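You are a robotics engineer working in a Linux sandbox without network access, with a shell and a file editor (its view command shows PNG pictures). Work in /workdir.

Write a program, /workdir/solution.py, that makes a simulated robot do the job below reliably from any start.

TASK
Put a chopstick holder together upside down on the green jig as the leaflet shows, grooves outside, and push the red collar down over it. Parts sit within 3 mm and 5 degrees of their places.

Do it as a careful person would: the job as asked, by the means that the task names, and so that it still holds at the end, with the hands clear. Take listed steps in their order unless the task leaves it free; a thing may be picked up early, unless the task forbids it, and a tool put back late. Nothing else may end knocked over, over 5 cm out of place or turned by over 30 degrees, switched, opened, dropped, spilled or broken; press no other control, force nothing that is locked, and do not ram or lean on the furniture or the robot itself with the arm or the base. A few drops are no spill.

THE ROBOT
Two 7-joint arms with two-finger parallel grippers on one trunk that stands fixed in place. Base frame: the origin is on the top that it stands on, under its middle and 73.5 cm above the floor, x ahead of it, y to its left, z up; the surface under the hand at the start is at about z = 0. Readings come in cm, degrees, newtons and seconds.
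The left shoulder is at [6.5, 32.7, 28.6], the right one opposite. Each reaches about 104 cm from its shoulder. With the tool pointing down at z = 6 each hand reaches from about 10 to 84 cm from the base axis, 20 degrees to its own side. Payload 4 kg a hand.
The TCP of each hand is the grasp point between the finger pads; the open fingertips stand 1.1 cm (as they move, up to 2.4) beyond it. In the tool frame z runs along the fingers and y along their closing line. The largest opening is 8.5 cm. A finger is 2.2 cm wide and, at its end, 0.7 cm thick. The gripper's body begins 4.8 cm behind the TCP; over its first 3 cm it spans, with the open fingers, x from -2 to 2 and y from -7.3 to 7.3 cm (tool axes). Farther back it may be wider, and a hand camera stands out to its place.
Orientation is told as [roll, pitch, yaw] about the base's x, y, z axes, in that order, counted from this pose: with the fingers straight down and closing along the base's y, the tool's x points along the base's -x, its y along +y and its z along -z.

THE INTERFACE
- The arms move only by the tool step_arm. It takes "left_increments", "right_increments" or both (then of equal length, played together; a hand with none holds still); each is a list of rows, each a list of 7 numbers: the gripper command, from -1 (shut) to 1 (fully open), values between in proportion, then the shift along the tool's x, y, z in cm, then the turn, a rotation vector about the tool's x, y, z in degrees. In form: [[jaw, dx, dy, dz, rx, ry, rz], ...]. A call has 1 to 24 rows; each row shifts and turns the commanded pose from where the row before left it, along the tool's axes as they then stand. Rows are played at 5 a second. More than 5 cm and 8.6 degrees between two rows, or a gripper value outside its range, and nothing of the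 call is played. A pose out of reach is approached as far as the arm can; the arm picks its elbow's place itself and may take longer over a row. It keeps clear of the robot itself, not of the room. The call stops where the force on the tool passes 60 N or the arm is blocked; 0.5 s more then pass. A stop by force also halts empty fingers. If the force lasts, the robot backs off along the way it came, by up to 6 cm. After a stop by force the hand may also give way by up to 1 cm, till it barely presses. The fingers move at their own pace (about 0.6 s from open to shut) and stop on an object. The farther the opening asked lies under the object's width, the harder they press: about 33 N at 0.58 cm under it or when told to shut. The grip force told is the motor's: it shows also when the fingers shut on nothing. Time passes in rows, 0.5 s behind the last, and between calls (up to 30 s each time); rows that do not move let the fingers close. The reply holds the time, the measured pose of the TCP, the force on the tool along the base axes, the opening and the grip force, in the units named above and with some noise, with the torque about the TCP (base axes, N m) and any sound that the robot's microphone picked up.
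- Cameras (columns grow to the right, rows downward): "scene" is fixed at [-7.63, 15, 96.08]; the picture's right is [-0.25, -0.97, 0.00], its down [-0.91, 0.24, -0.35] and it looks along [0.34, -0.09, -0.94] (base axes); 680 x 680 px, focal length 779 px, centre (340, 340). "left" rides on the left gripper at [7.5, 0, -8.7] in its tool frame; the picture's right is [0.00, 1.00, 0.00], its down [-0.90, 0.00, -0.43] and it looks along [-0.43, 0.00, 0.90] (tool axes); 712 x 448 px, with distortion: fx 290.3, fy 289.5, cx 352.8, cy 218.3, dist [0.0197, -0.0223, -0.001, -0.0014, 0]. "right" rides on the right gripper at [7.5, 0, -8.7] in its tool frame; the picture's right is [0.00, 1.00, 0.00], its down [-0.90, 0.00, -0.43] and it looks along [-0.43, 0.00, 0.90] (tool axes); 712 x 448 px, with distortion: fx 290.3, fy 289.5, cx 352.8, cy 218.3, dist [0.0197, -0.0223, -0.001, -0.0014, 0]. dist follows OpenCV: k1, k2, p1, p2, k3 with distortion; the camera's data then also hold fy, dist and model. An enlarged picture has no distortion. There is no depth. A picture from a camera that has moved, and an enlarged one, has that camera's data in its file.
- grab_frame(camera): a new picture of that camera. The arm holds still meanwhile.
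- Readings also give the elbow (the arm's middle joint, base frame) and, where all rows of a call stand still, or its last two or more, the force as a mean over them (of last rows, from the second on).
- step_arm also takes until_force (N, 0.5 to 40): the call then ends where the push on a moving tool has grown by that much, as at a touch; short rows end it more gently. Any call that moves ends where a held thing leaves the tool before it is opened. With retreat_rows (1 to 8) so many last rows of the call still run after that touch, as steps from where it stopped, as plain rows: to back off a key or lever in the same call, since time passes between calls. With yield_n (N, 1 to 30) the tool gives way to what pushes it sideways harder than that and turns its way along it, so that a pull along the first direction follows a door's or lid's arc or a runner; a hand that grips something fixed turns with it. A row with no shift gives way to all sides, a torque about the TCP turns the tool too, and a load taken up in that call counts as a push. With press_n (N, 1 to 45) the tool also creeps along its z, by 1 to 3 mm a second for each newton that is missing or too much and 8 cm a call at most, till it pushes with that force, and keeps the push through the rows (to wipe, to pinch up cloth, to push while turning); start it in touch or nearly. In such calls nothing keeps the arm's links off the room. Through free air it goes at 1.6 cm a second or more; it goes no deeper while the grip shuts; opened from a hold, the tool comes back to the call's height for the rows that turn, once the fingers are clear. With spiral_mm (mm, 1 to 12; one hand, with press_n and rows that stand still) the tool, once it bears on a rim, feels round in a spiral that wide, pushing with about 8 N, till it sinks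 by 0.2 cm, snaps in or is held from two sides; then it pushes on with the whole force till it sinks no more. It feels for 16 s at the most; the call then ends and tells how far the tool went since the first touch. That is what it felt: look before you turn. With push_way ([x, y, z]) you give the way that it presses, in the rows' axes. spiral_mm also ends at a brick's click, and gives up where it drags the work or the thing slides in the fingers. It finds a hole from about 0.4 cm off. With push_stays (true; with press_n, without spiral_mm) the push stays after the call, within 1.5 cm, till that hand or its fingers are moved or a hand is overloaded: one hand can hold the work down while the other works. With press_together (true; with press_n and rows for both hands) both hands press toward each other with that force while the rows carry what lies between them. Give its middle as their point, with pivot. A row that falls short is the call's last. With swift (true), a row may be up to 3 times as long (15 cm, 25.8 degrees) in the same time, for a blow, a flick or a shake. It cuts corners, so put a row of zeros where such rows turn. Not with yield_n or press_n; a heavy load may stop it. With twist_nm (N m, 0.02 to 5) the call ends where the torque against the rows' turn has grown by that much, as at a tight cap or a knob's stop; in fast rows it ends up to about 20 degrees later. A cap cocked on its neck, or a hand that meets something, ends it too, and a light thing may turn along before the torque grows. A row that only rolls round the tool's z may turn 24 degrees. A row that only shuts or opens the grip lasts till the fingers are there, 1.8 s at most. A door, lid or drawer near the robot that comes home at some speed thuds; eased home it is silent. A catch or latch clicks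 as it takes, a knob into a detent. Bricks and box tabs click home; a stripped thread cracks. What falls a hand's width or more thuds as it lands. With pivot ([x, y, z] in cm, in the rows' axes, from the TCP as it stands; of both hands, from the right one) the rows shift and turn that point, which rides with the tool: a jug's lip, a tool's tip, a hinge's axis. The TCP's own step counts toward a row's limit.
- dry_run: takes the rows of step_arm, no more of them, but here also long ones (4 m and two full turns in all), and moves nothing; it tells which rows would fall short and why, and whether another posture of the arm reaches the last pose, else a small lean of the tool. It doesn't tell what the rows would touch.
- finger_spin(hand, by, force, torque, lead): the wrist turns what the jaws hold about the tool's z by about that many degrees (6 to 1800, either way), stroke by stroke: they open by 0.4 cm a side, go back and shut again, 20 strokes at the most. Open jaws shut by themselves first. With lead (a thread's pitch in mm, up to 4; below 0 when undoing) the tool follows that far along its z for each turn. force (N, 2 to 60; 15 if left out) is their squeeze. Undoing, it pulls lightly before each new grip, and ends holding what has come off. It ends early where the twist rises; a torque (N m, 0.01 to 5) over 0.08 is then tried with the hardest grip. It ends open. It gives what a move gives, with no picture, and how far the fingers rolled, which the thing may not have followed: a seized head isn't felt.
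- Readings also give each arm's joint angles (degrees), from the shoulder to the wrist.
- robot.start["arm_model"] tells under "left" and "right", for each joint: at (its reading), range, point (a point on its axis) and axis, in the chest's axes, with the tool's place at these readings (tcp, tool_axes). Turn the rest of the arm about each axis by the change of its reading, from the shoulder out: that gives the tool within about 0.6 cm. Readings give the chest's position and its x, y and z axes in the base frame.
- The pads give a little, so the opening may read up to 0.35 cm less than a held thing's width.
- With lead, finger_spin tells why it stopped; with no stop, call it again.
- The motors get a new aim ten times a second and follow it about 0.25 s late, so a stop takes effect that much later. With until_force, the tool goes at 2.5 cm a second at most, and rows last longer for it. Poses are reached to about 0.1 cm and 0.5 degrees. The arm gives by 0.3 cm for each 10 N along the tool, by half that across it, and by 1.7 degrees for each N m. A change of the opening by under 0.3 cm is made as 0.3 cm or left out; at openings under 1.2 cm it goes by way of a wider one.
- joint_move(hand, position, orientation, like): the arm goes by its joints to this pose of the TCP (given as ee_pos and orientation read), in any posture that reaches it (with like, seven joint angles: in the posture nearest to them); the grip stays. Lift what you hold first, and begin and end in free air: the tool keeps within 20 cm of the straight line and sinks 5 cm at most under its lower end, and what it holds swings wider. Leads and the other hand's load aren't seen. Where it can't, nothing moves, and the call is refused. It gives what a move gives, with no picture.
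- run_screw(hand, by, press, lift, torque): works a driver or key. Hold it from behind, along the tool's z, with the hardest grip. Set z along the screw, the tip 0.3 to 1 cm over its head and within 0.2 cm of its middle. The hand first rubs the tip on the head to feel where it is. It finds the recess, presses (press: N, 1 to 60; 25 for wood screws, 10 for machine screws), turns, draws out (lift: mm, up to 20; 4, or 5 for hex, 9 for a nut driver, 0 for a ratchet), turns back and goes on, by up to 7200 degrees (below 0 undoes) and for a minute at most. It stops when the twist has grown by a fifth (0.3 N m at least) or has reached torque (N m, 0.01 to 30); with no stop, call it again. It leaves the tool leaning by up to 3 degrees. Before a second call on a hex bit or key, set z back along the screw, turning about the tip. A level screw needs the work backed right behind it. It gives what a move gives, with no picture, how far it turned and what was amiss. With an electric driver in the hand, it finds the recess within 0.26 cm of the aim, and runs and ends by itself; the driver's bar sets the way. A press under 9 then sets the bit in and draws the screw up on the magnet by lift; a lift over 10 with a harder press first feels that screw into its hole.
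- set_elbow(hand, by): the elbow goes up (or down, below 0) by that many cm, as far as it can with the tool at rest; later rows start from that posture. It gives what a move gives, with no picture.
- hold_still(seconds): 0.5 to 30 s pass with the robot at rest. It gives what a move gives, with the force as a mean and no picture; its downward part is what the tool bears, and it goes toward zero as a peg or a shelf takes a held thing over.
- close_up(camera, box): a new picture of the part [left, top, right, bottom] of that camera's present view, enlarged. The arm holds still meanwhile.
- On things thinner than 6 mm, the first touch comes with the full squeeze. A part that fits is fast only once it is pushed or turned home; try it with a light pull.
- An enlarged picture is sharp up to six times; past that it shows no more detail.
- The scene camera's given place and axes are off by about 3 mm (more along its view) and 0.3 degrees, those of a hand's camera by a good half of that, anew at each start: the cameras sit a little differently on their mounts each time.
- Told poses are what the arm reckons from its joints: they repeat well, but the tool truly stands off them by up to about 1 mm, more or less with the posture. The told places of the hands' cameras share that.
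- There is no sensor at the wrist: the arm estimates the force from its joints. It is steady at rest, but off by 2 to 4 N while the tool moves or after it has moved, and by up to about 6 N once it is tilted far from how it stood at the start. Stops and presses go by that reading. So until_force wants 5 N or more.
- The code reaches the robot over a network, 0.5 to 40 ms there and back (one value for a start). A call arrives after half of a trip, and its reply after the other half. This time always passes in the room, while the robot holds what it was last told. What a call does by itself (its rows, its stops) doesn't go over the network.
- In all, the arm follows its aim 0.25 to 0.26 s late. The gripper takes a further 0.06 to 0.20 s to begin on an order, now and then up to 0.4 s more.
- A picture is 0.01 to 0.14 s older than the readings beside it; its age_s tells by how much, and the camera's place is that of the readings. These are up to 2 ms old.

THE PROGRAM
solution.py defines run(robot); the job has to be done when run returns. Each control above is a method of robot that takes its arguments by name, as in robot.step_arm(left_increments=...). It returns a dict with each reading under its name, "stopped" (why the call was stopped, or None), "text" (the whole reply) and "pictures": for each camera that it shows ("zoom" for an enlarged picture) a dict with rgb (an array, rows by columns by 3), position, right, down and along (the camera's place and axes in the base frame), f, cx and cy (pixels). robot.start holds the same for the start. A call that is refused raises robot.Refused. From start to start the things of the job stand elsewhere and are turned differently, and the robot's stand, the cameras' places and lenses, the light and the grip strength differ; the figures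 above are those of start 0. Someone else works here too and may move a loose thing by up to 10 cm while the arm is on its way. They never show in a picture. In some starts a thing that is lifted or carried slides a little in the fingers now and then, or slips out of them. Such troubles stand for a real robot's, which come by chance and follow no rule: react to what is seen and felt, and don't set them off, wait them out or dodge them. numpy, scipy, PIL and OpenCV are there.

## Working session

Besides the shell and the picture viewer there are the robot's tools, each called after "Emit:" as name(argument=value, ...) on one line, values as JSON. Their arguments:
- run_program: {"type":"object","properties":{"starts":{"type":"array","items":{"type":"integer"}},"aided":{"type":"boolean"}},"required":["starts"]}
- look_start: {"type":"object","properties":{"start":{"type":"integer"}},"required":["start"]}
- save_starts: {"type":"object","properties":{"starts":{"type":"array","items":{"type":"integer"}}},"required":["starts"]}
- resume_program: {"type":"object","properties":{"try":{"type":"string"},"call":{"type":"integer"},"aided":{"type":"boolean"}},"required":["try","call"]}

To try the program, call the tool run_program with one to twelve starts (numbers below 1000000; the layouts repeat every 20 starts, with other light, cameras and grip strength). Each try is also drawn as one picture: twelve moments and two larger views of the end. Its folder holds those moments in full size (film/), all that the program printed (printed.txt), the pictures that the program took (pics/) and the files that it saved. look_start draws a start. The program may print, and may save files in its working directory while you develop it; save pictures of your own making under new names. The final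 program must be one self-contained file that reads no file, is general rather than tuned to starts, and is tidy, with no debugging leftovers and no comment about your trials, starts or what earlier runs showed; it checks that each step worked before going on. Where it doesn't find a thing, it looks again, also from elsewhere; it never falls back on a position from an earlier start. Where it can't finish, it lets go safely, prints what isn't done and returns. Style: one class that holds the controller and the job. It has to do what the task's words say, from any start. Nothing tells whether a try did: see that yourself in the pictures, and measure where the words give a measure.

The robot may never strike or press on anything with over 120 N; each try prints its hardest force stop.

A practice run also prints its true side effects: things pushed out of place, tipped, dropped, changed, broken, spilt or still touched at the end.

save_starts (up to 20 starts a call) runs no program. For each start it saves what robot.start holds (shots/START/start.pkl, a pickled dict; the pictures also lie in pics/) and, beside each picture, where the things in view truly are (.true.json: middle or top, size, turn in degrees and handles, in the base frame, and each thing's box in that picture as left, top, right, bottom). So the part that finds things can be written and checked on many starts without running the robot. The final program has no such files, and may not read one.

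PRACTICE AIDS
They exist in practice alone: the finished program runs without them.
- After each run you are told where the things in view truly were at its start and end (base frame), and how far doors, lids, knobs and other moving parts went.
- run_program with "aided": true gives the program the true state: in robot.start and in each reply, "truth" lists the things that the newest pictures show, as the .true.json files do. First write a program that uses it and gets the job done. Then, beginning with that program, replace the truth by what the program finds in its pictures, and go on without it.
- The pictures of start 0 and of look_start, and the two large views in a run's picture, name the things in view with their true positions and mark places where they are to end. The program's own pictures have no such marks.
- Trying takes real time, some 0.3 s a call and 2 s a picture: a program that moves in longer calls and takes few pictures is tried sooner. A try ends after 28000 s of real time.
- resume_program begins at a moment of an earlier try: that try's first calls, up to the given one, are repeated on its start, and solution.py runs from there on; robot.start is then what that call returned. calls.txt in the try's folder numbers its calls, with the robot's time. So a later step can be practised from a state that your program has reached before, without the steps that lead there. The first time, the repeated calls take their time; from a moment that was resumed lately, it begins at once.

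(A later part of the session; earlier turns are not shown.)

Emit:
run_program(starts=[33,36,38,41,46], aided=true)

```text
start 33: the program ran to its end; ended at 204 s after 101 calls; force stops 0; side effects: none; picture: runs/017_start33/film.png
truly, at the start (base frame, cm): wide side middle [34.0, 23.0, 7.1], turned -90.0 degrees; narrow side middle [34.0, 33.5, 7.1], turned -90.0 degrees; wide side middle [34.0, -11.0, 7.1], turned -90.0 degrees; narrow side middle [34.0, -21.5, 7.1], turned -90.0 degrees; square floor middle [22.0, 25.0, 1.9], turned -70.0 degrees; red collar middle [21.6, -11.4, 0.8], turned -163.0 degrees; leaflet middle [55.0, -0.6, 13.3], turned -94.0 degrees; g clamp middle [59.0, 53.0, 1.3], turned -70.0 degrees
truly, at the end (base frame, cm): wide side middle [34.0, 23.0, 7.1], turned -90.0 degrees; narrow side middle [34.0, 33.5, 7.1], turned -90.0 degrees; wide side middle [34.0, -10.6, 7.1], turned -90.0 degrees; narrow side middle [34.0, -21.5, 7.1], turned -90.0 degrees; square floor middle [22.0, 25.0, 1.9], turned -70.0 degrees; red collar middle [21.6, -11.4, 0.8], turned -163.0 degrees; leaflet middle [55.0, -0.6, 13.3], turned -94.0 degrees; glue bottle middle [60.0, -38.0, 8.8], turned -105.0 degrees
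[-0.0, 0.0, -0.1, -0.1, -0.1, -0.1, -0.1, 0.3, -0.1]

start 36: the program ran to its end; ended at 183 s after 96 calls; force stops 0; side effects: none; picture: runs/017_start36/film.png
truly, at the start (base frame, cm): wide side middle [39.0, 23.0, 7.1], turned -90.0 degrees; narrow side middle [39.0, 33.5, 7.1], turned -90.0 degrees; wide side middle [39.0, -11.0, 7.1], turned -90.0 degrees; narrow side middle [39.0, -21.5, 7.1], turned -90.0 degrees; square floor middle [27.0, 25.0, 1.9], turned -70.0 degrees; red collar middle [22.3, -17.8, 0.8], turned -30.0 degrees; leaflet middle [58.9, 3.1, 13.3], turned -81.0 degrees
truly, at the end (base frame, cm): wide side middle [39.0, 23.0, 7.1], turned -90.0 degrees; narrow side middle [39.0, 33.5, 7.1], turned -90.0 degrees; wide side middle [39.0, -7.6, 4.7], turned -93.0 degrees; narrow side middle [39.0, -21.5, 7.1], turned -90.0 degrees; square floor middle [27.0, 25.0, 1.9], turned -70.0 degrees; red collar middle [22.3, -17.8, 0.8], turned -30.0 degrees; leaflet middle [58.9, 3.1, 13.3], turned -81.0 degrees; glue bottle middle [65.0, -38.0, 8.8], turned -105.0 degrees
[0.0, -0.1, 0.1, -0.0, -0.0, 0.0, -0.0, 0.0, ('OUT', np.float64(3.1), ([39.0, -7.6, 4.7], 90))]

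start 38: the program ran to its end; ended at 175 s after 87 calls; force stops 0; side effects: none; picture: runs/017_start38/film.png
truly, at the start (base frame, cm): wide side middle [39.0, 33.0, 7.1], turned -90.0 degrees; narrow side middle [39.0, 43.5, 7.1], turned -90.0 degrees; wide side middle [39.0, -1.0, 7.1], turned -90.0 degrees; narrow side middle [39.0, -11.5, 7.1], turned -90.0 degrees; square floor middle [27.0, 35.0, 1.9], turned -70.0 degrees; red collar middle [14.0, -5.5, 0.8], turned 113.0 degrees; leaflet middle [60.7, 21.9, 13.3], turned -100.0 degrees
truly, at the end (base frame, cm): wide side middle [39.0, 33.0, 7.1], turned -90.0 degrees; narrow side middle [39.0, 43.5, 7.1], turned -90.0 degrees; wide side middle [38.2, -0.9, 4.5], turned -90.0 degrees; narrow side middle [39.0, -11.5, 7.1], turned -90.0 degrees; square floor middle [27.0, 35.0, 1.9], turned -70.0 degrees; red collar middle [14.0, -5.5, 0.8], turned 113.0 degrees; leaflet middle [60.7, 21.9, 13.3], turned -100.0 degrees; glue bottle middle [65.0, -28.0, 8.8], turned -105.0 degrees
[1.1, -0.0, 0.4, 2.9, -0.2, -0.2, -0.2, ('OUT', np.float64(11.7), ([38.3, -0.9, 4.2], 93))]

start 41: the program ran to its end; ended at 197 s after 101 calls; force stops 0; side effects: none; picture: runs/017_start41/film.png
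truly, at the start (base frame, cm): wide side middle [39.0, 13.0, 7.1], turned -90.0 degrees; narrow side middle [39.0, 23.5, 7.1], turned -90.0 degrees; wide side middle [39.0, -21.0, 7.1], turned -90.0 degrees; narrow side middle [39.0, -31.5, 7.1], turned -90.0 degrees; square floor middle [27.0, 15.0, 1.9], turned -70.0 degrees; red collar middle [16.6, -14.1, 0.8], turned -38.0 degrees; leaflet middle [59.0, -11.7, 13.3], turned -86.0 degrees
truly, at the end (base frame, cm): wide side middle [39.0, 13.0, 7.1], turned -90.0 degrees; narrow side middle [39.0, 23.5, 7.1], turned -90.0 degrees; wide side middle [39.0, -21.3, 7.1], turned -90.0 degrees; narrow side middle [39.0, -31.5, 7.1], turned -90.0 degrees; square floor middle [27.0, 15.0, 1.9], turned -70.0 degrees; red collar middle [16.6, -14.1, 0.8], turned -38.0 degrees; leaflet middle [59.0, -11.7, 13.3], turned -86.0 degrees; glue bottle middle [65.0, -48.0, 8.8], turned -105.0 degrees
[-0.0, 0.0, -0.1, -0.1, 0.1, -0.0, -0.1, 0.3, -0.0]

start 46: the program ran to its end; ended at 71 s after 31 calls; force stops 0; side effects: none; picture: runs/017_start46/film.png
truly, at the start (base frame, cm): wide side middle [39.0, 23.0, 7.1], turned -90.0 degrees; narrow side middle [39.0, 33.5, 7.1], turned -90.0 degrees; wide side middle [39.0, -11.0, 7.1], turned -90.0 degrees; narrow side middle [39.0, -21.5, 7.1], turned -90.0 degrees; square floor middle [27.0, 25.0, 1.9], turned -70.0 degrees; red collar middle [24.9, -25.3, 0.8], turned 176.0 degrees; leaflet middle [57.5, 3.4, 13.3], turned -84.0 degrees; g clamp middle [64.0, 53.0, 1.3], turned -70.0 degrees
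truly, at the end (base frame, cm): wide side middle [39.0, 23.0, 7.1], turned -90.0 degrees; narrow side middle [39.0, 33.5, 7.1], turned -90.0 degrees; wide side middle [40.4, -11.0, 3.7], turned -89.0 degrees; narrow side middle [39.0, -21.5, 7.1], turned -90.0 degrees; square floor middle [27.0, 25.0, 1.9], turned -70.0 degrees; red collar middle [24.9, -25.3, 0.8], turned 176.0 degrees; leaflet middle [57.5, 3.4, 13.3], turned -84.0 degrees; glue bottle middle [65.0, -38.0, 8.8], turned -105.0 degrees
[-0.1, ('OUT', np.float64(12.0), ([38.2, -11.1, 6.9], 18)), ('OUT', np.float64(12.0), ([40.4, -11.0, 3.7], 90))]
```

```bash
cd /workdir && ls && wc -l src/*.py && cat build.sh
```

```text
__pycache__
base.py
build.sh
ed.py
ev.sh
fit.py
keep_013.py
kin.py
leaf.py
lg.sh
mj.py
mj2.py
mj3.py
mont.py
off.py
pics
proto.py
proto2.py
protobase.py
runs
shots
show.py
solution.py
src
src_014
start0
t1.py
t10.py
t11.py
t12.py
t13.py
t2.py
t3.py
t4.py
t5.py
t6.py
t7.py
t8.py
t9.py
tri.py
v
  198 src/1_geo.py
  223 src/2_vis.py
  227 src/3_ctl.py
  451 src/4_job.py
   64 src/dev.py
   37 src/dev_collect.py
   23 src/dev_deep.py
   22 src/dev_drop.py
    8 src/dev_room.py
 1253 total
#!/bin/bash
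cd /workdir; cat src/1_geo.py src/2_vis.py src/3_ctl.py src/4_job.py ${@} > solution.py; python3 -m py_compile solution.py && wc -l solution.py
```

```bash
cd /workdir && cat src/1_geo.py
```

```text
"""Puts a chopstick holder together on its jig and pushes the collar down over it.

Lengths are in cm and angles in degrees. A pose is a 4 x 4 matrix. Things are found by
laying edge models of them over the pictures of the two hand cameras.
"""
from itertools import product
from types import SimpleNamespace as Record

import cv2
import numpy as np
from numpy.linalg import inv, norm
from scipy.ndimage import grey_closing
from scipy.spatial import ConvexHull
from scipy.spatial.transform import Rotation


# ---------------------------------------------------------------------------- geometry

def shift(x=0.0, y=0.0, z=0.0):
    pose = np.eye(4)
    pose[:3, 3] = x, y, z
    return pose


def turn(x=0.0, y=0.0, z=0.0):
    """The turn with this rotation vector."""
    pose = np.eye(4)
    pose[:3, :3] = cv2.Rodrigues(np.radians([x, y, z]))[0]
    return pose


def nudge(vector):
    return shift(*vector[:3]) @ turn(*vector[3:])


def offset(start, end):
    """The shift and the rotation vector that lead from one pose to another, in the axes of the first."""
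    step = inv(start) @ end
    return np.r_[step[:3, 3], Rotation.from_matrix(step[:3, :3]).as_rotvec(degrees=True)]


def carry(pose, points):
    return np.asarray(points) @ pose[:3, :3].T + pose[:3, 3]


def raised(pose, height):
    return shift(z=max(0.0, height - pose[2, 3])) @ pose


def square(half, z):
    return np.array([[half, half, z], [-half, half, z], [-half, -half, z], [half, -half, z]], float)


def box(xs, ys, zs):
    return np.array(list(product(xs, ys, zs)), float)


def ring(corners):
    return list(zip(corners, np.roll(corners, -1, axis=0)))


def solid(*corners):
    """The bounding planes of a convex body."""
    return np.unique(ConvexHull(np.vstack(corners)).equations.round(6), axis=0)


def walls(*squares):
    """The four convex walls of a square frame whose cross-section runs through these squares."""
    return [solid(*[corners[[i, (i + 1) % 4]] for corners in squares]) for i in range(4)]


def placed(solids, pose):
    back = inv(pose)
    return [planes @ back for planes in solids]


def hidden(points, eye, solids):
    """Which points have one of the solids between them and the eye."""
    covered = np.zeros(len(points), bool)
    for planes in solids:
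        height = points @ planes[:, :3].T + planes[:, 3] + 0.01
        slope = (eye - points) @ planes[:, :3].T
        cut = -height / np.where(abs(slope) < 1e-9, 1e-9, slope)
        covered |= np.where(slope < 0, cut, 0).max(1).clip(0) < np.where(slope < 0, 1, cut).min(1)
    return covered


def clearance(points, solids):
    return min((points @ planes[:, :3].T + planes[:, 3]).max(1).min() for planes in solids)


def sampled(edges, spacing, least):
    """Points along the edges with their directions, weighted so that a long edge does not outvote the rest."""
    points, directions, weights = [], [], []
    for a, b in edges:
        length = norm(b - a)
        count = max(least, round(length / spacing))
        points += [a + (b - a) * (i + 0.5) / count for i in range(count)]
        directions += [(b - a) / length] * count
        weights += [np.sqrt(min(length, 3.0) / count)] * count
    return Record(points=np.array(points), directions=np.array(directions), weights=np.array(weights))


def shape(name, edges, outline, faces, tint, solids, middle, width=None, foot=None):
    """A thing's model: all its edges for measuring; its plainest edges, lines on its faces and its tint for finding it.

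    A tint is log(red / green) and log(green / blue), less those of the table; it is given for cool and for warm light.
    """
    return Record(name=name, edges=sampled(edges, 0.35, 3), outline=sampled(outline, 1.4, 1), faces=sampled(faces, 3.5, 1),
                  tint=np.array(tint), solids=solids, middle=shift(z=middle), width=width, foot=foot, grooved=bool(foot))


# ---------------------------------------------------------------------------- the things

BOARD_TOP, RIM_TOP, CORE_TOP, PIN_TOP = 1.8, 3.8, 11.7, 12.7
FLOOR_THICKNESS, COLLAR_THICKNESS = 0.5, 1.6
SIDE_LENGTH, SIDE_LEAN, SEAT_RADIUS = 11.8, 2.87, 3.22
SIDE_TOP = BOARD_TOP + SIDE_LENGTH
COLLAR_SEAT = 9.6


def jig_shape():
    """Origin on the table under the pin."""
    core, foot = square(2.425, CORE_TOP), square(2.925, BOARD_TOP)
    rim, base, mouth = square(5.175, RIM_TOP), square(5.175, BOARD_TOP), square(3.74, RIM_TOP)
    edges = ring(core) + ring(rim) + ring(base) + ring(mouth) + list(zip(core, foot)) + list(zip(rim, base))
    solids = [solid(core, foot)] + walls(rim, base, mouth, square(3.48, 3.53), square(3.57, BOARD_TOP))
    return shape('jig', edges, ring(core) + ring(rim) + ring(square(8, BOARD_TOP)), ring(square(4.4, RIM_TOP)),
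                 ((-0.4, 0.02), (-0.2, 0.15)), solids, 6)


def floor_shape():
    """Origin in the middle of its underside."""
    top, bottom = square(2.36, FLOOR_THICKNESS), square(2.38, 0)
    hole = np.array([carry(turn(z=angle), [0.55, 0, FLOOR_THICKNESS]) for angle in range(0, 360, 45)])
    return shape('floor', ring(top) + ring(bottom) + ring(hole), ring(top) + ring(hole[::2]), ring(square(1.4, 0.5)),
                 ((-0.1, 0.03), (0.15, 0.25)), [solid(top, bottom)], FLOOR_THICKNESS / 2, width=4.8)


def side_shape(name, foot, top, notch, notch_bottom, tint):
    """Origin in the middle of its foot, x out of the grooved face, z towards the notched end."""
    deep = SIDE_LENGTH - 0.88
    half = [(foot - 0.8, 0), (foot, 0), (top, SIDE_LENGTH), (notch, SIDE_LENGTH), (notch_bottom, deep)]
    line = np.array([(0, y, z) for y, z in half] + [(0, -y, z) for y, z in half[::-1]], float)
    front, back = line + (0.3, 0, 0), line - (0.3, 0, 0)
    edges = ring(front)[:-1] + ring(back)[:-1] + list(zip(front, back))[1:-1]
    faces = [box([0], [y], (3.5, 10.5)) for y in (0.9 - top, 0, top - 0.9)]
    solids = [solid(front[part], back[part]) for part in ([1, 4, 5, 8], [1, 2, 3, 4], [5, 6, 7, 8])]
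    return shape(name, edges, ring(front)[1:-2] + ring(back)[1:-2], faces, tint, solids, SIDE_LENGTH / 2, 0.6, 2 * foot)


def collar_shape():
    """Origin in the middle of its underside, x along the handles."""
    half = [(4.48, -4.48), (4.48, -1.1), (7.78, -1.1), (7.78, 1.1), (4.48, 1.1), (4.48, 4.48)]
    bottom = np.array([(x, y, 0) for x, y in half] + [(-x, -y, 0) for x, y in half], float)
    top = bottom + (0, 0, COLLAR_THICKNESS)
    bore, throat, mouth = square(3.03, COLLAR_THICKNESS), square(3.08, 0.44), square(3.44, 0)
    edges = ring(top) + ring(bottom) + ring(bore) + ring(throat) + ring(mouth)
    solids = walls(square(4.48, 0), square(4.48, COLLAR_THICKNESS), bore, throat, mouth)
    solids += [solid(top[part], bottom[part]) for part in (slice(1, 5), slice(7, 11))]
    faces = ring(square(3.75, COLLAR_THICKNESS)) + [box((4.5 * sign, 7.5 * sign), [0], [COLLAR_THICKNESS]) for sign in (1, -1)]
    return shape('collar', edges, ring(top) + ring(bore), faces, ((0.5, 0.05), (0.75, 0.2)), solids, COLLAR_THICKNESS / 2, width=2.2)


JIG, FLOOR, COLLAR = jig_shape(), floor_shape(), collar_shape()
NARROW = side_shape('narrow side', 2.92, 2.33, 1.31, 0.93, ((0.03, 0.13), (0.21, 0.3)))
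WIDE = side_shape('wide side', 3.52, 2.92, 1.63, 1.215, ((0.25, 0.41), (0.43, 0.57)))
RACK = solid(box((-1.5, 1.5), (-6, 6), (-1, 2.6)))


def is_fallen(thing, pose):
    return thing.grooved and pose[2, 2] < 0.7


# ---------------------------------------------------------------------------- the hand

DOWN = turn(y=180)
FULL_GAP = 8.5


def fingertip(gap):
    """How far the fingertips stand beyond the TCP at this opening."""
    return 5.384 * np.sqrt(1 - ((gap / 2 - 0.5) / 5.715) ** 2) - 2.963


def finger_solids(gap):
    """The two fingers and the palm, in the tool's frame."""
    tip, inner = fingertip(gap), gap / 2
    solids = [solid(box((-3.8, 3.8), (-4.3, 4.3), (-7.5, -30)))]
    for sign in (1, -1):
        pad = box((-1.15, 1.15), (sign * inner, sign * (inner + 0.8)), (tip, tip - 4))
        link = box((-1.4, 1.4), (sign * (inner + 0.5), sign * (inner + 1.9)), (tip - 2.2, tip - 4))
        knuckle = box((-2, 2), (sign * 0.8, sign * (inner / 2 + 5.2)), (-5, -8))
        solids += [solid(pad, link), solid(link[1::2], knuckle)]
    return solids


CAMERA_BODY = solid(box((3, 10.5), (-3, 3), (-7, -15)))
```

```bash
cd /workdir && cat src/2_vis.py
```

```text
# ---------------------------------------------------------------------------- vision

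def make_view(picture, hand, screens):
    """A picture made ready for measuring; screens are the solids that ride with its camera."""
    rgb, focal = picture['rgb'], picture['f']
    matrix = np.array([[focal, 0, picture['cx'] - 0.5], [0, picture.get('fy', focal), picture['cy'] - 0.5], [0, 0, 1]])
    if picture.get('dist') is not None:
        maps = cv2.initUndistortRectifyMap(matrix, np.asarray(picture['dist']), None, matrix, rgb.shape[1::-1], cv2.CV_32F)
        rgb = cv2.remap(rgb, *maps, cv2.INTER_CUBIC, borderMode=cv2.BORDER_REPLICATE)
    told = shift(*picture['position'])
    told[:3, :3] = Rotation.from_matrix(np.c_[picture['right'], picture['down'], picture['along']]).as_matrix()
    image = cv2.GaussianBlur(16 * np.sqrt(rgb.astype(np.float32) + 4), (0, 0), 0.9)
    dx, dy = (cv2.Sobel(image, cv2.CV_32F, i, 1 - i) / 8 for i in (1, 0))
    strongest = np.hypot(dx, dy).argmax(2)[..., None]
    dx, dy = (np.take_along_axis(d, strongest, 2)[..., 0] for d in (dx, dy))
    view = Record(hand=hand, image=image, dx=dx, dy=dy, grain=max(0.3, np.percentile(np.hypot(dx, dy), 35)),
                  matrix=matrix, told=told, eye=told, screens=screens, nearness={})
    view.blind = blind_spots(view)
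    return view


def project(view, points, eye=None):
    image = carry(inv(view.eye if eye is None else eye), points) @ view.matrix.T
    return image[:, :2] / image[:, 2:].clip(0.1)


def in_sight(view, points, screens):
    pixels = project(view, points)
    inside = (pixels > 4).all(1) & (pixels < np.array(view.image.shape[1::-1]) - 5).all(1)
    return inside & ~hidden(points, view.eye[:3, 3], view.screens + screens)


def blind_spots(view):
    """The pixels that show the camera's own hand, and the picture's border."""
    height, width = view.dx.shape
    grid = np.stack(np.meshgrid(np.arange(2, width, 4), np.arange(2, height, 4), 1), -1)
    rays = carry(view.eye, 30 * grid.reshape(-1, 3) @ inv(view.matrix).T)
    blind = np.uint8(hidden(rays, view.eye[:3, 3], view.screens)).reshape(grid.shape[:2])
    blind = cv2.resize(blind, (width, height), interpolation=cv2.INTER_NEAREST) > 0
    blind[[0, -1]] = blind[:, [0, -1]] = True
    return blind


def nearness(view, reach):
    """For eight edge directions, how much nearer than by chance each pixel lies to such an edge."""
    if reach not in view.nearness:
        edges = cv2.Canny(*[(d * 32).astype(np.int16) for d in (view.dx, view.dy)],
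                          2.5 * 32 * view.grain, 4 * 32 * view.grain, L2gradient=True) > 0
        heading = np.arctan2(view.dx, -view.dy) * 8 / np.pi
        maps = []
        for k in range(8):
            alike = edges & (abs((heading - k + 4) % 8 - 4) < 0.9)
            near = (1 - cv2.distanceTransform(np.uint8(~alike), cv2.DIST_L2, 3) / reach).clip(0)
            maps.append(near - cv2.blur(near, (8 * reach + 1,) * 2))
        view.nearness[reach] = np.where(view.blind, np.nan, maps).astype(np.float16)
    return view.nearness[reach]


def likeness(view, tint):
    """How like a tint each pixel of a wide view is, in the same form as nearness."""
    chroma = -2 * np.diff(np.log(cv2.GaussianBlur(view.image, (0, 0), 1).clip(1)))
    chroma -= np.median(chroma[:200, 150:-150], axis=(0, 1))
    cool, span = tint[0], tint[1] - tint[0]
    nearest = cool + ((chroma - cool) @ span / (span @ span)).clip(0, 1)[..., None] * span
    like = np.exp(-(norm(chroma - nearest, axis=2) / (0.04 + 0.25 * norm(cool))) ** 2)
    return np.broadcast_to(np.where(view.blind, np.nan, np.float32(like)), (8, *like.shape))


def rate(views, charts, marks, poses, shown=None):
    """The mean of each view's chart under the marks of a model, for each of many poses."""
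    total, count = np.zeros(len(poses)), np.zeros(len(poses))
    for i, (view, chart) in enumerate(zip(views, charts)):
        keep = slice(None) if shown is None else shown[i]
        points, directions = np.float32(marks.points[keep].T), np.float32(marks.directions[keep].T)
        weights, camera = np.float32(marks.weights[keep] ** 2), view.matrix @ inv(view.eye)[:3]
        for first in range(0, len(poses), 2000):
            batch = slice(first, first + 2000)
            rows = np.float32(camera @ poses[batch]).transpose(1, 0, 2)
            x, y, z = rows[..., :3] @ points + rows[..., 3:]
            dx, dy, dz = rows[..., :3] @ directions
            x, y = x / z.clip(0.1), y / z.clip(0.1)
            heading = np.int32(np.arctan2(dy - y * dz, dx - x * dz) * np.float32(8 / np.pi) + 8.5) & 7
            row, column = np.int32(y + 0.5).clip(0, chart.shape[1] - 1), np.int32(x + 0.5).clip(0, chart.shape[2] - 1)
            value = np.float32(chart[heading, row, column])
            total[batch] += np.nan_to_num(value) @ weights
            count[batch] += ~np.isnan(value) @ weights
    return total / (count + 0.1 * count.max() + 1e-9)


def nearest_edges(view, pixels, normals, reach):
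    """The way from each pixel along its normal to the picture's likeliest edge, and whether there is one."""
    steps = np.arange(-reach - 1.5, reach + 1.6, 0.5)
    profile = 0
    for aside in (-2, 0, 2):
        spots = pixels[:, None] + steps[:, None] * normals[:, None] + aside * (normals[:, None, ::-1] * (1, -1))
        profile = profile + cv2.remap(view.image, np.float32(spots), None, cv2.INTER_LINEAR, borderMode=cv2.BORDER_REPLICATE)
    slope = abs(profile[:, 2:] - profile[:, :-2]).max(2) / 3
    before, peak, after, steps = slope[:, :-2], slope[:, 1:-1], slope[:, 2:], steps[2:-2]
    merit = (peak > before) * (peak >= after) * (peak > 2.5 * view.grain) * peak.clip(0, 8) * np.exp(-(steps / reach) ** 2)
    best = np.arange(len(pixels)), merit.argmax(1)
    between = 0.25 * (after - before)[best] / (2 * peak - before - after)[best].clip(1e-6)
    return steps[best[1]] + between.clip(-0.25, 0.25), merit.max(1) > 0


def refine(views, thing, pose, pivot, slack, screens=(), lens_slack=()):
    """Lays a model's edges on those of the views.

    The pose may give by about slack, in the axes of the pivot; with lens_slack the camera's mount may give too.
    The result holds the pose, the change of the mount, the pixels that match and their share of those in sight.
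    """
    marks, slack = thing.edges, np.r_[slack, lens_slack]
    rest, change = inv(pivot) @ pose, np.zeros(len(slack))

    def unpack(vector):
        return pivot @ nudge(vector[:6]) @ rest, nudge(vector[6:]) if len(lens_slack) else np.eye(4)

    def misfit(vector):
        where, lens = unpack(vector)
        points = carry(where, marks.points)
        return np.concatenate([((project(view, points[which], view.eye @ lens) - spots) * normals).sum(1)
                               for view, which, spots, normals in matches])

    for reach in (6, 4, 3, 2):
        pose, lens = unpack(change)
        points, ahead = carry(pose, marks.points), carry(pose, marks.points + 0.01 * marks.directions)
        matches, shown = [], 0
        for view in views:
            which = np.flatnonzero(in_sight(view, points, list(screens) + placed(thing.solids, pose)))
            if len(which):
                pixels = project(view, points[which], view.eye @ lens)
                along = project(view, ahead[which], view.eye @ lens) - pixels
                normals = along[:, ::-1] * (1, -1) / norm(along, axis=1, keepdims=True).clip(1e-9)
                way, found = nearest_edges(view, pixels, normals, reach)
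                matches.append((view, which[found], (pixels + way[:, None] * normals)[found], normals[found]))
                shown += len(which)
        if shown < 20:
            return Record(pose=pose, lens=lens, share=0.0)
        weights = np.concatenate([marks.weights[which] for _, which, _, _ in matches])
        for _ in range(3):
            error = misfit(change)
            slopes = np.array([(misfit(change + 1e-3 * unit) - error) / 1e-3 for unit in np.eye(len(change))]).T
            trust = weights / np.sqrt(1 + (error / (0.4 * reach)) ** 2)
            change = change - np.linalg.lstsq(np.r_[slopes * trust[:, None], np.diag(1 / slack)],
                                              np.r_[error * trust, change / slack], rcond=None)[0]
    pose, lens = unpack(change)
    return Record(pose=pose, lens=lens, share=np.sum(abs(misfit(change)) < 1.2) / shown)


def match(views, thing, pose, pivot, spread, screens=(), count=3000):
    """Measures a thing that is within the spread (in the pivot's axes) of a pose.

    Random changes are tried in ever narrower rounds, each about the best of the round before; the very best is refined.
    """
    points = carry(pose, thing.edges.points)
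    shown = [in_sight(view, points, list(screens) + placed(thing.solids, pose)) for view in views]
    charts, random, best = [nearness(view, 7) for view in views], np.random.default_rng(0), np.zeros((1, 6))
    for scale in 1, 0.4, 0.2, 0.1:
        parents = np.r_[best, np.zeros((1, 6))]
        changes = np.r_[parents, random.choice(parents, count) + scale * random.uniform(-1, 1, (count, 6)) * spread]
        steps = np.tile(np.eye(4), (len(changes), 1, 1))
        steps[:, :3, :3] = Rotation.from_rotvec(changes[:, 3:], degrees=True).as_matrix()
        steps[:, :3, 3] = changes[:, :3]
        scores = rate(views, charts, thing.edges, pivot @ steps @ inv(pivot) @ pose, shown)
        best = changes[scores.argsort()[-20:]]
    moved = pivot @ nudge(best[-1])
    return refine(views, thing, moved @ inv(pivot) @ pose, moved, spread, screens)


def groove_contrast(views, side, pose):
    """How dark the darkest thin line across the face is that x points out of; None if that face is not seen."""
    grid = carry(pose, box([0.3], np.linspace(-1.8, 1.8, 13), np.arange(6, 10.3, 0.05)))
    contrasts = []
    for view in views:
        sight = view.eye[:3, 3] - pose[:3, 3]
        if sight @ pose[:3, 0] > 0.12 * norm(sight) and in_sight(view, grid, []).mean() > 0.8:
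            spots = np.float32(project(view, grid)).reshape(13, -1, 2)
            profile = np.median(cv2.remap(view.image, spots, None, cv2.INTER_LINEAR).sum(2), axis=0).clip(1)
            contrasts.append((1 - profile / grey_closing(profile, 25)).max())
    return max(contrasts, default=None)


def search(views, thing, attitudes, spread, screens=()):
    """Likely poses of a thing anywhere on the table, best first. Attitudes are the ways it may rest at the origin."""
    spots = box(np.arange(-4, 58, 0.6), np.arange(-46, 64, 0.6), [0])
    tints, edges = [likeness(view, thing.tint) for view in views], [nearness(view, 4) for view in views]
    places, poses, scores = {}, [], []
    for attitude in attitudes:
        height = round((attitude @ thing.middle)[2, 3])
        trials = np.tile(attitude, (len(spots), 1, 1))
        trials[:, :3, 3] += spots
        if height not in places:
            places[height] = rate(views, tints, thing.faces, trials).argsort()[-4000:]
        trials = trials[places[height]]
        score = np.sqrt(rate(views, tints, thing.faces, trials)) * rate(views, edges, thing.outline, trials)
        likely = score.argsort()[-500:]
        poses.append(trials[likely])
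        scores.append(score[likely])
    poses, scores = np.vstack(poses), np.concatenate(scores)
    middles, found = (poses @ thing.middle)[:, :3, 3], []
    for _ in range(7):
        best = scores.argmax()
        scores[norm(middles - middles[best], axis=1) < 2] = -1
        fit = match(views, thing, poses[best], shift(*middles[best]), spread, screens, count=400)
        fit.merit = fit.share * np.sqrt(rate(views, tints, thing.faces, fit.pose[None])[0])
        fit.middle = (fit.pose @ thing.middle)[:3, 3]
        found.append(fit)
    found.sort(key=lambda fit: -fit.merit)
    return [fit for i, fit in enumerate(found) if all(norm(fit.middle - better.middle) > 3 for better in found[:i])]


def calibrate(views, jig, screens=()):
    """Measures the jig and the camera's true mount together, from views all round it."""
    singles = [match([view], JIG, jig, jig, (0.9, 0.9, 0.4, 0.1, 0.1, 3), screens).pose for view in views]
    equations = np.vstack([np.c_[-view.eye[:3, :3], np.eye(3, 2)] for view in views])
    *mount, x, y = np.linalg.lstsq(equations, np.concatenate([pose[:3, 3] for pose in singles]), rcond=None)[0]
    jig = shift(x, y) @ turn(z=np.median([offset(np.eye(4), pose)[5] for pose in singles]))
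    for view in views:
        view.eye = view.eye @ shift(*mount)
    fit = refine(views, JIG, jig, jig, (1, 1, 0.02, 0.1, 0.1, 3), screens, lens_slack=np.full(6, 0.3))
    fit.lens = inv(views[0].told) @ views[0].eye @ fit.lens
    return fit
```

```bash
cd /workdir && cat src/3_ctl.py
```

```text
# ---------------------------------------------------------------------------- the robot and its job

SIDE_OF, OTHER = {'left': 1, 'right': -1}, {'left': 'right', 'right': 'left'}
PARKED = {'left': (-40, -6, 0, 88, 0, 98, 50), 'right': (0, -30, 0, 48, 0, 110, 90)}
SHOULDER = np.array([6.0, 33.0, 28.6])
CAMERA = shift(7.5, 0, -8.7) @ turn(y=-25.5) @ turn(z=90)
CAMERA_FOCAL, CAMERA_CENTRE, CAMERA_SIZE = 290.0, np.array([353, 218]), np.array([712, 448])
PIXELS_PER_CM = 28.0
TRAVEL_HEIGHT, LOOK_HEIGHT = 25.0, 19.0
ATTEMPTS = 8

# The collar's way over the sides' tops: shift towards the dipped corner, height over the tops, tilt about each axis.
SCOOP = ((0.5, 1.8, 8.5), (0.5, 0.35, 8.5), (-0.25, 0.35, 8.5), (-0.25, 0.1, 4.2), (-0.22, -0.25, 0), (0, -0.8, 0))


class Assembler:
    """Drives one hand at a time while the other is parked. A step that fails raises RuntimeError."""

    def __init__(self, robot):
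        self.robot, self.reading = robot, robot.start
        self.arms, self.chest = robot.start['arm_model'], np.array(robot.start['chest position'])
        self.hand = 'left'
        self.aim = {hand: self.measured(hand) for hand in SIDE_OF}
        self.opening = dict.fromkeys(SIDE_OF, FULL_GAP)
        self.loads = dict.fromkeys(SIDE_OF)
        self.lens = {}
        self.jig = None
        self.jig_from = {}
        self.surveys = 0
        self.failed_grasps = []
        self.stands = {}
        self.loose = []
        self.mounted = []

    # ------------------------------------------------------------------------ arms

    @property
    def held(self):
        return self.loads[self.hand]

    def measured(self, hand=None):
        hand = hand or self.hand
        pose = shift(*self.reading[hand + '_ee_pos'])
        pose[:3, :3] = Rotation.from_euler('xyz', self.reading[hand + '_orientation'], degrees=True).as_matrix()
        return pose @ DOWN

    def gap(self):
        return float(np.clip(self.reading[self.hand + '_finger_gap'], 0, FULL_GAP))

    def forward(self, hand, joints):
        """The tool's pose at these joint angles, with a point on each joint's axis and the axes."""
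        arm, link = self.arms[hand], shift(*self.chest)
        points, axes = [], []
        for point, axis, angle in zip(np.array(arm['point']), np.array(arm['axis']), joints - arm['at']):
            points.append(carry(link, point))
            axes.append(link[:3, :3] @ axis)
            link = link @ shift(*point) @ turn(*(axis * angle)) @ shift(*-point)
        tool = shift(*arm['tcp'])
        tool[:3, :3] = np.transpose(arm['tool_axes'])
        return link @ tool, np.array(points), np.array(axes)

    def posture(self, hand, pose):
        """The elbow-up joint angles for a pose and their least distance from a limit, negative if out of reach."""
        sign, free = -SIDE_OF[hand], [0, 1, 3, 4, 5, 6]
        wrist = carry(pose, [0, 0, -31]) - SHOULDER * (1, -sign, 1)
        bearing, yaw = np.degrees([np.arctan2(wrist[1], wrist[0]), np.arctan2(-pose[0, 1], pose[1, 1])])
        joints = np.array([sign * bearing, 20, 0, 90, 0, 70, sign * (yaw - bearing + 180)])
        limits = np.array(self.arms[hand]['range'])
        limits[[1, 3], 0] = -22, 22
        for _ in range(25):
            tool, points, axes = self.forward(hand, joints)
            twist = Rotation.from_matrix(pose[:3, :3] @ tool[:3, :3].T).as_rotvec()
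            error = np.r_[pose[:3, 3] - tool[:3, 3], 30 * twist]
            if norm(error) < 0.05:
                joints = (joints + 180) % 360 - 180
                return joints, min((joints - limits[:, 0]).min(), (limits[:, 1] - joints).min())
            slopes = np.c_[np.cross(axes, tool[:3, 3] - points), 30 * axes][free]
            step = np.degrees(np.linalg.solve(slopes @ slopes.T + 4 * np.eye(6), slopes @ error))
            joints[free] += step * 20 / max(20, abs(step).max())
        return joints, -90.0

    def margin(self, hand, poses):
        """The least room that the joints have at these poses and above them; more than enough counts as enough."""
        least = 10.0
        for pose in poses + [raised(pose, TRAVEL_HEIGHT + 2) for pose in poses if pose[2, 3] < TRAVEL_HEIGHT]:
            least = min(least, self.posture(hand, pose)[1]) if least > 0 else least
        return least

    def take_reading(self, reading, aim):
        """Notes a move's outcome and tells whether it ran to its end."""
        self.reading = reading
        self.aim[self.hand] = self.measured() if reading['stopped'] else aim
        if self.held and self.gap() < self.held.width / 2:
            name, self.loads[self.hand] = self.held.thing.name, None
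            raise RuntimeError(f'the {name} slipped out of the fingers')
        return not reading['stopped']

    def play(self, poses, **options):
        for first in range(0, len(poses), 24):
            path = [self.aim[self.hand]] + poses[first:first + 24]
            jaw = 2 * self.opening[self.hand] / FULL_GAP - 1
            rows = [[float(jaw), *offset(a, b).tolist()] for a, b in zip(path, path[1:])]
            if not self.take_reading(self.robot.step_arm(**{self.hand + '_increments': rows}, **options), path[-1]):
                return False
        return True

    def line(self, target, step):
        start = self.aim[self.hand]
        way = offset(start, target)
        count = int(max(1, np.ceil(norm(way[:3]) / step), np.ceil(norm(way[3:]) / min(8, 8 * step))))
        return [start @ nudge(way * (i + 1) / count) for i in range(count)]

    def feel(self, target, force=7, step=0.4):
        """Moves straight to the target unless something is touched; tells whether it got there."""
        return self.play(self.line(target, step), until_force=force)

    def move(self, target, step=3.0):
        """Moves straight to the target, through free air."""
        if not self.play(self.line(target, step)):
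            raise RuntimeError(f"the {self.hand} hand was stopped: {self.reading['stopped']}")
        self.confirm(target)

    def confirm(self, target):
        miss = offset(target, self.measured())
        if norm(miss[:3]) > 1 or norm(miss[3:]) > 3:
            self.aim[self.hand] = self.measured()
            raise RuntimeError(f'the {self.hand} hand did not reach its pose')

    def jaws(self, opening):
        self.opening[self.hand] = opening
        self.play([self.aim[self.hand]])

    def release(self, opening):
        self.loads[self.hand] = None
        self.jaws(min(opening, FULL_GAP))

    def swing(self, target, joints):
        angles = Rotation.from_matrix((target @ DOWN)[:3, :3]).as_euler('xyz', degrees=True)
        self.take_reading(self.robot.joint_move(hand=self.hand, position=target[:3, 3].tolist(),
                                                orientation=angles.tolist(), like=joints.tolist()), target)
        self.confirm(target)

    def travel(self, target, height=TRAVEL_HEIGHT):
        """Goes to the target above everything on the table, by the joints unless it is close by."""
        here, over = self.aim[self.hand], raised(target, height)
        joints, margin = self.posture(self.hand, over)
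        if margin < 0:
            raise RuntimeError(f'the pose is out of reach of the {self.hand} hand')
        near = abs(joints - self.reading[self.hand + '_joint angles']).max() < 35
        if near and not self.held and min(here[2, 3], target[2, 3]) > LOOK_HEIGHT - 1:
            return self.move(target)
        self.rise(height)
        if near:
            self.move(over)
        else:
            self.swing(over, joints)
        if target[2, 3] < height:
            self.move(target)

    def rise(self, height):
        if self.aim[self.hand][2, 3] < height - 1:
            self.move(raised(self.aim[self.hand], height))

    def park(self):
        joints = np.array(PARKED[self.hand], float)
        rest = self.forward(self.hand, joints)[0]
        if norm(offset(rest, self.aim[self.hand])) > 1:
            self.rise(TRAVEL_HEIGHT + 5)
            self.swing(rest, joints)

    def use(self, hand):
        """Makes way for this hand and makes it the working one."""
        if hand != self.hand:
            self.park()
            self.hand = hand

    # ------------------------------------------------------------------------ cameras

    def picture(self, points=None):
        """A view from the working hand at rest, enlarged around the points if there are any."""
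        self.take_reading(self.robot.hold_still(seconds=0.5), self.aim[self.hand])
        if points is None:
            picture = self.robot.grab_frame(camera=self.hand)['pictures'][self.hand]
        else:
            rays = carry(inv(self.measured() @ CAMERA), points)
            pixels = (rays[:, :2] / rays[:, 2:].clip(1) * CAMERA_FOCAL + CAMERA_CENTRE).clip(0, CAMERA_SIZE)
            least = CAMERA_FOCAL / (PIXELS_PER_CM * rays[:, 2].mean())
            size = CAMERA_SIZE * min(0.9, max(least, *(np.ptp(pixels, axis=0) + 40) / CAMERA_SIZE))
            corner = ((pixels.min(0) + pixels.max(0) - size) / 2).clip(0, CAMERA_SIZE - size)
            frame = [int(value) for value in (*corner, *(corner + size))]
            picture = self.robot.close_up(camera=self.hand, box=frame)['pictures']['zoom']
        view = make_view(picture, self.hand, placed(finger_solids(self.gap()), self.measured()))
        view.eye = view.told @ self.lens.get(self.hand, np.eye(4))
        return view

    def survey(self):
        """Takes wide pictures of the whole table, from other places each time."""
        ahead, aside = ((28, 0), (33, 7), (30, -7))[self.surveys % 3]
        self.surveys += 1
        views = []
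        for hand in sorted(SIDE_OF, key=lambda name: name != self.hand):
            self.use(hand)
            self.jaws(FULL_GAP)
            for out, pitch in (32, 20), (32, -8), (8, -8), (8, 20):
                pose = shift(ahead, 8 + SIDE_OF[hand] * out + aside, 36) @ turn(y=pitch) @ DOWN
                if self.margin(hand, [pose]) > 0:
                    self.travel(pose)
                    views.append(self.picture())
        return views

    @staticmethod
    def lookouts(thing, pose, grasp):
        """Two places, with the tool turned as for the grasp, from which the camera sees the thing past the fingers."""
        points = carry(pose, thing.edges.points)
        target = grasp.copy()
        target[:3, 3] = np.average(points, axis=0, weights=1 + points[:, 2] - points[:, 2].min())
        back = max(LOOK_HEIGHT - target[2, 3], 12)
        return [target @ shift(0.2 * back - 5.8, aside, -back) for aside in (-5, 5)]

    def look(self, thing, pose, grasp):
        views = []
        for lookout in self.lookouts(thing, pose, grasp):
            self.travel(lookout)
            views.append(self.picture(carry(pose, thing.edges.points)))
        return views
```

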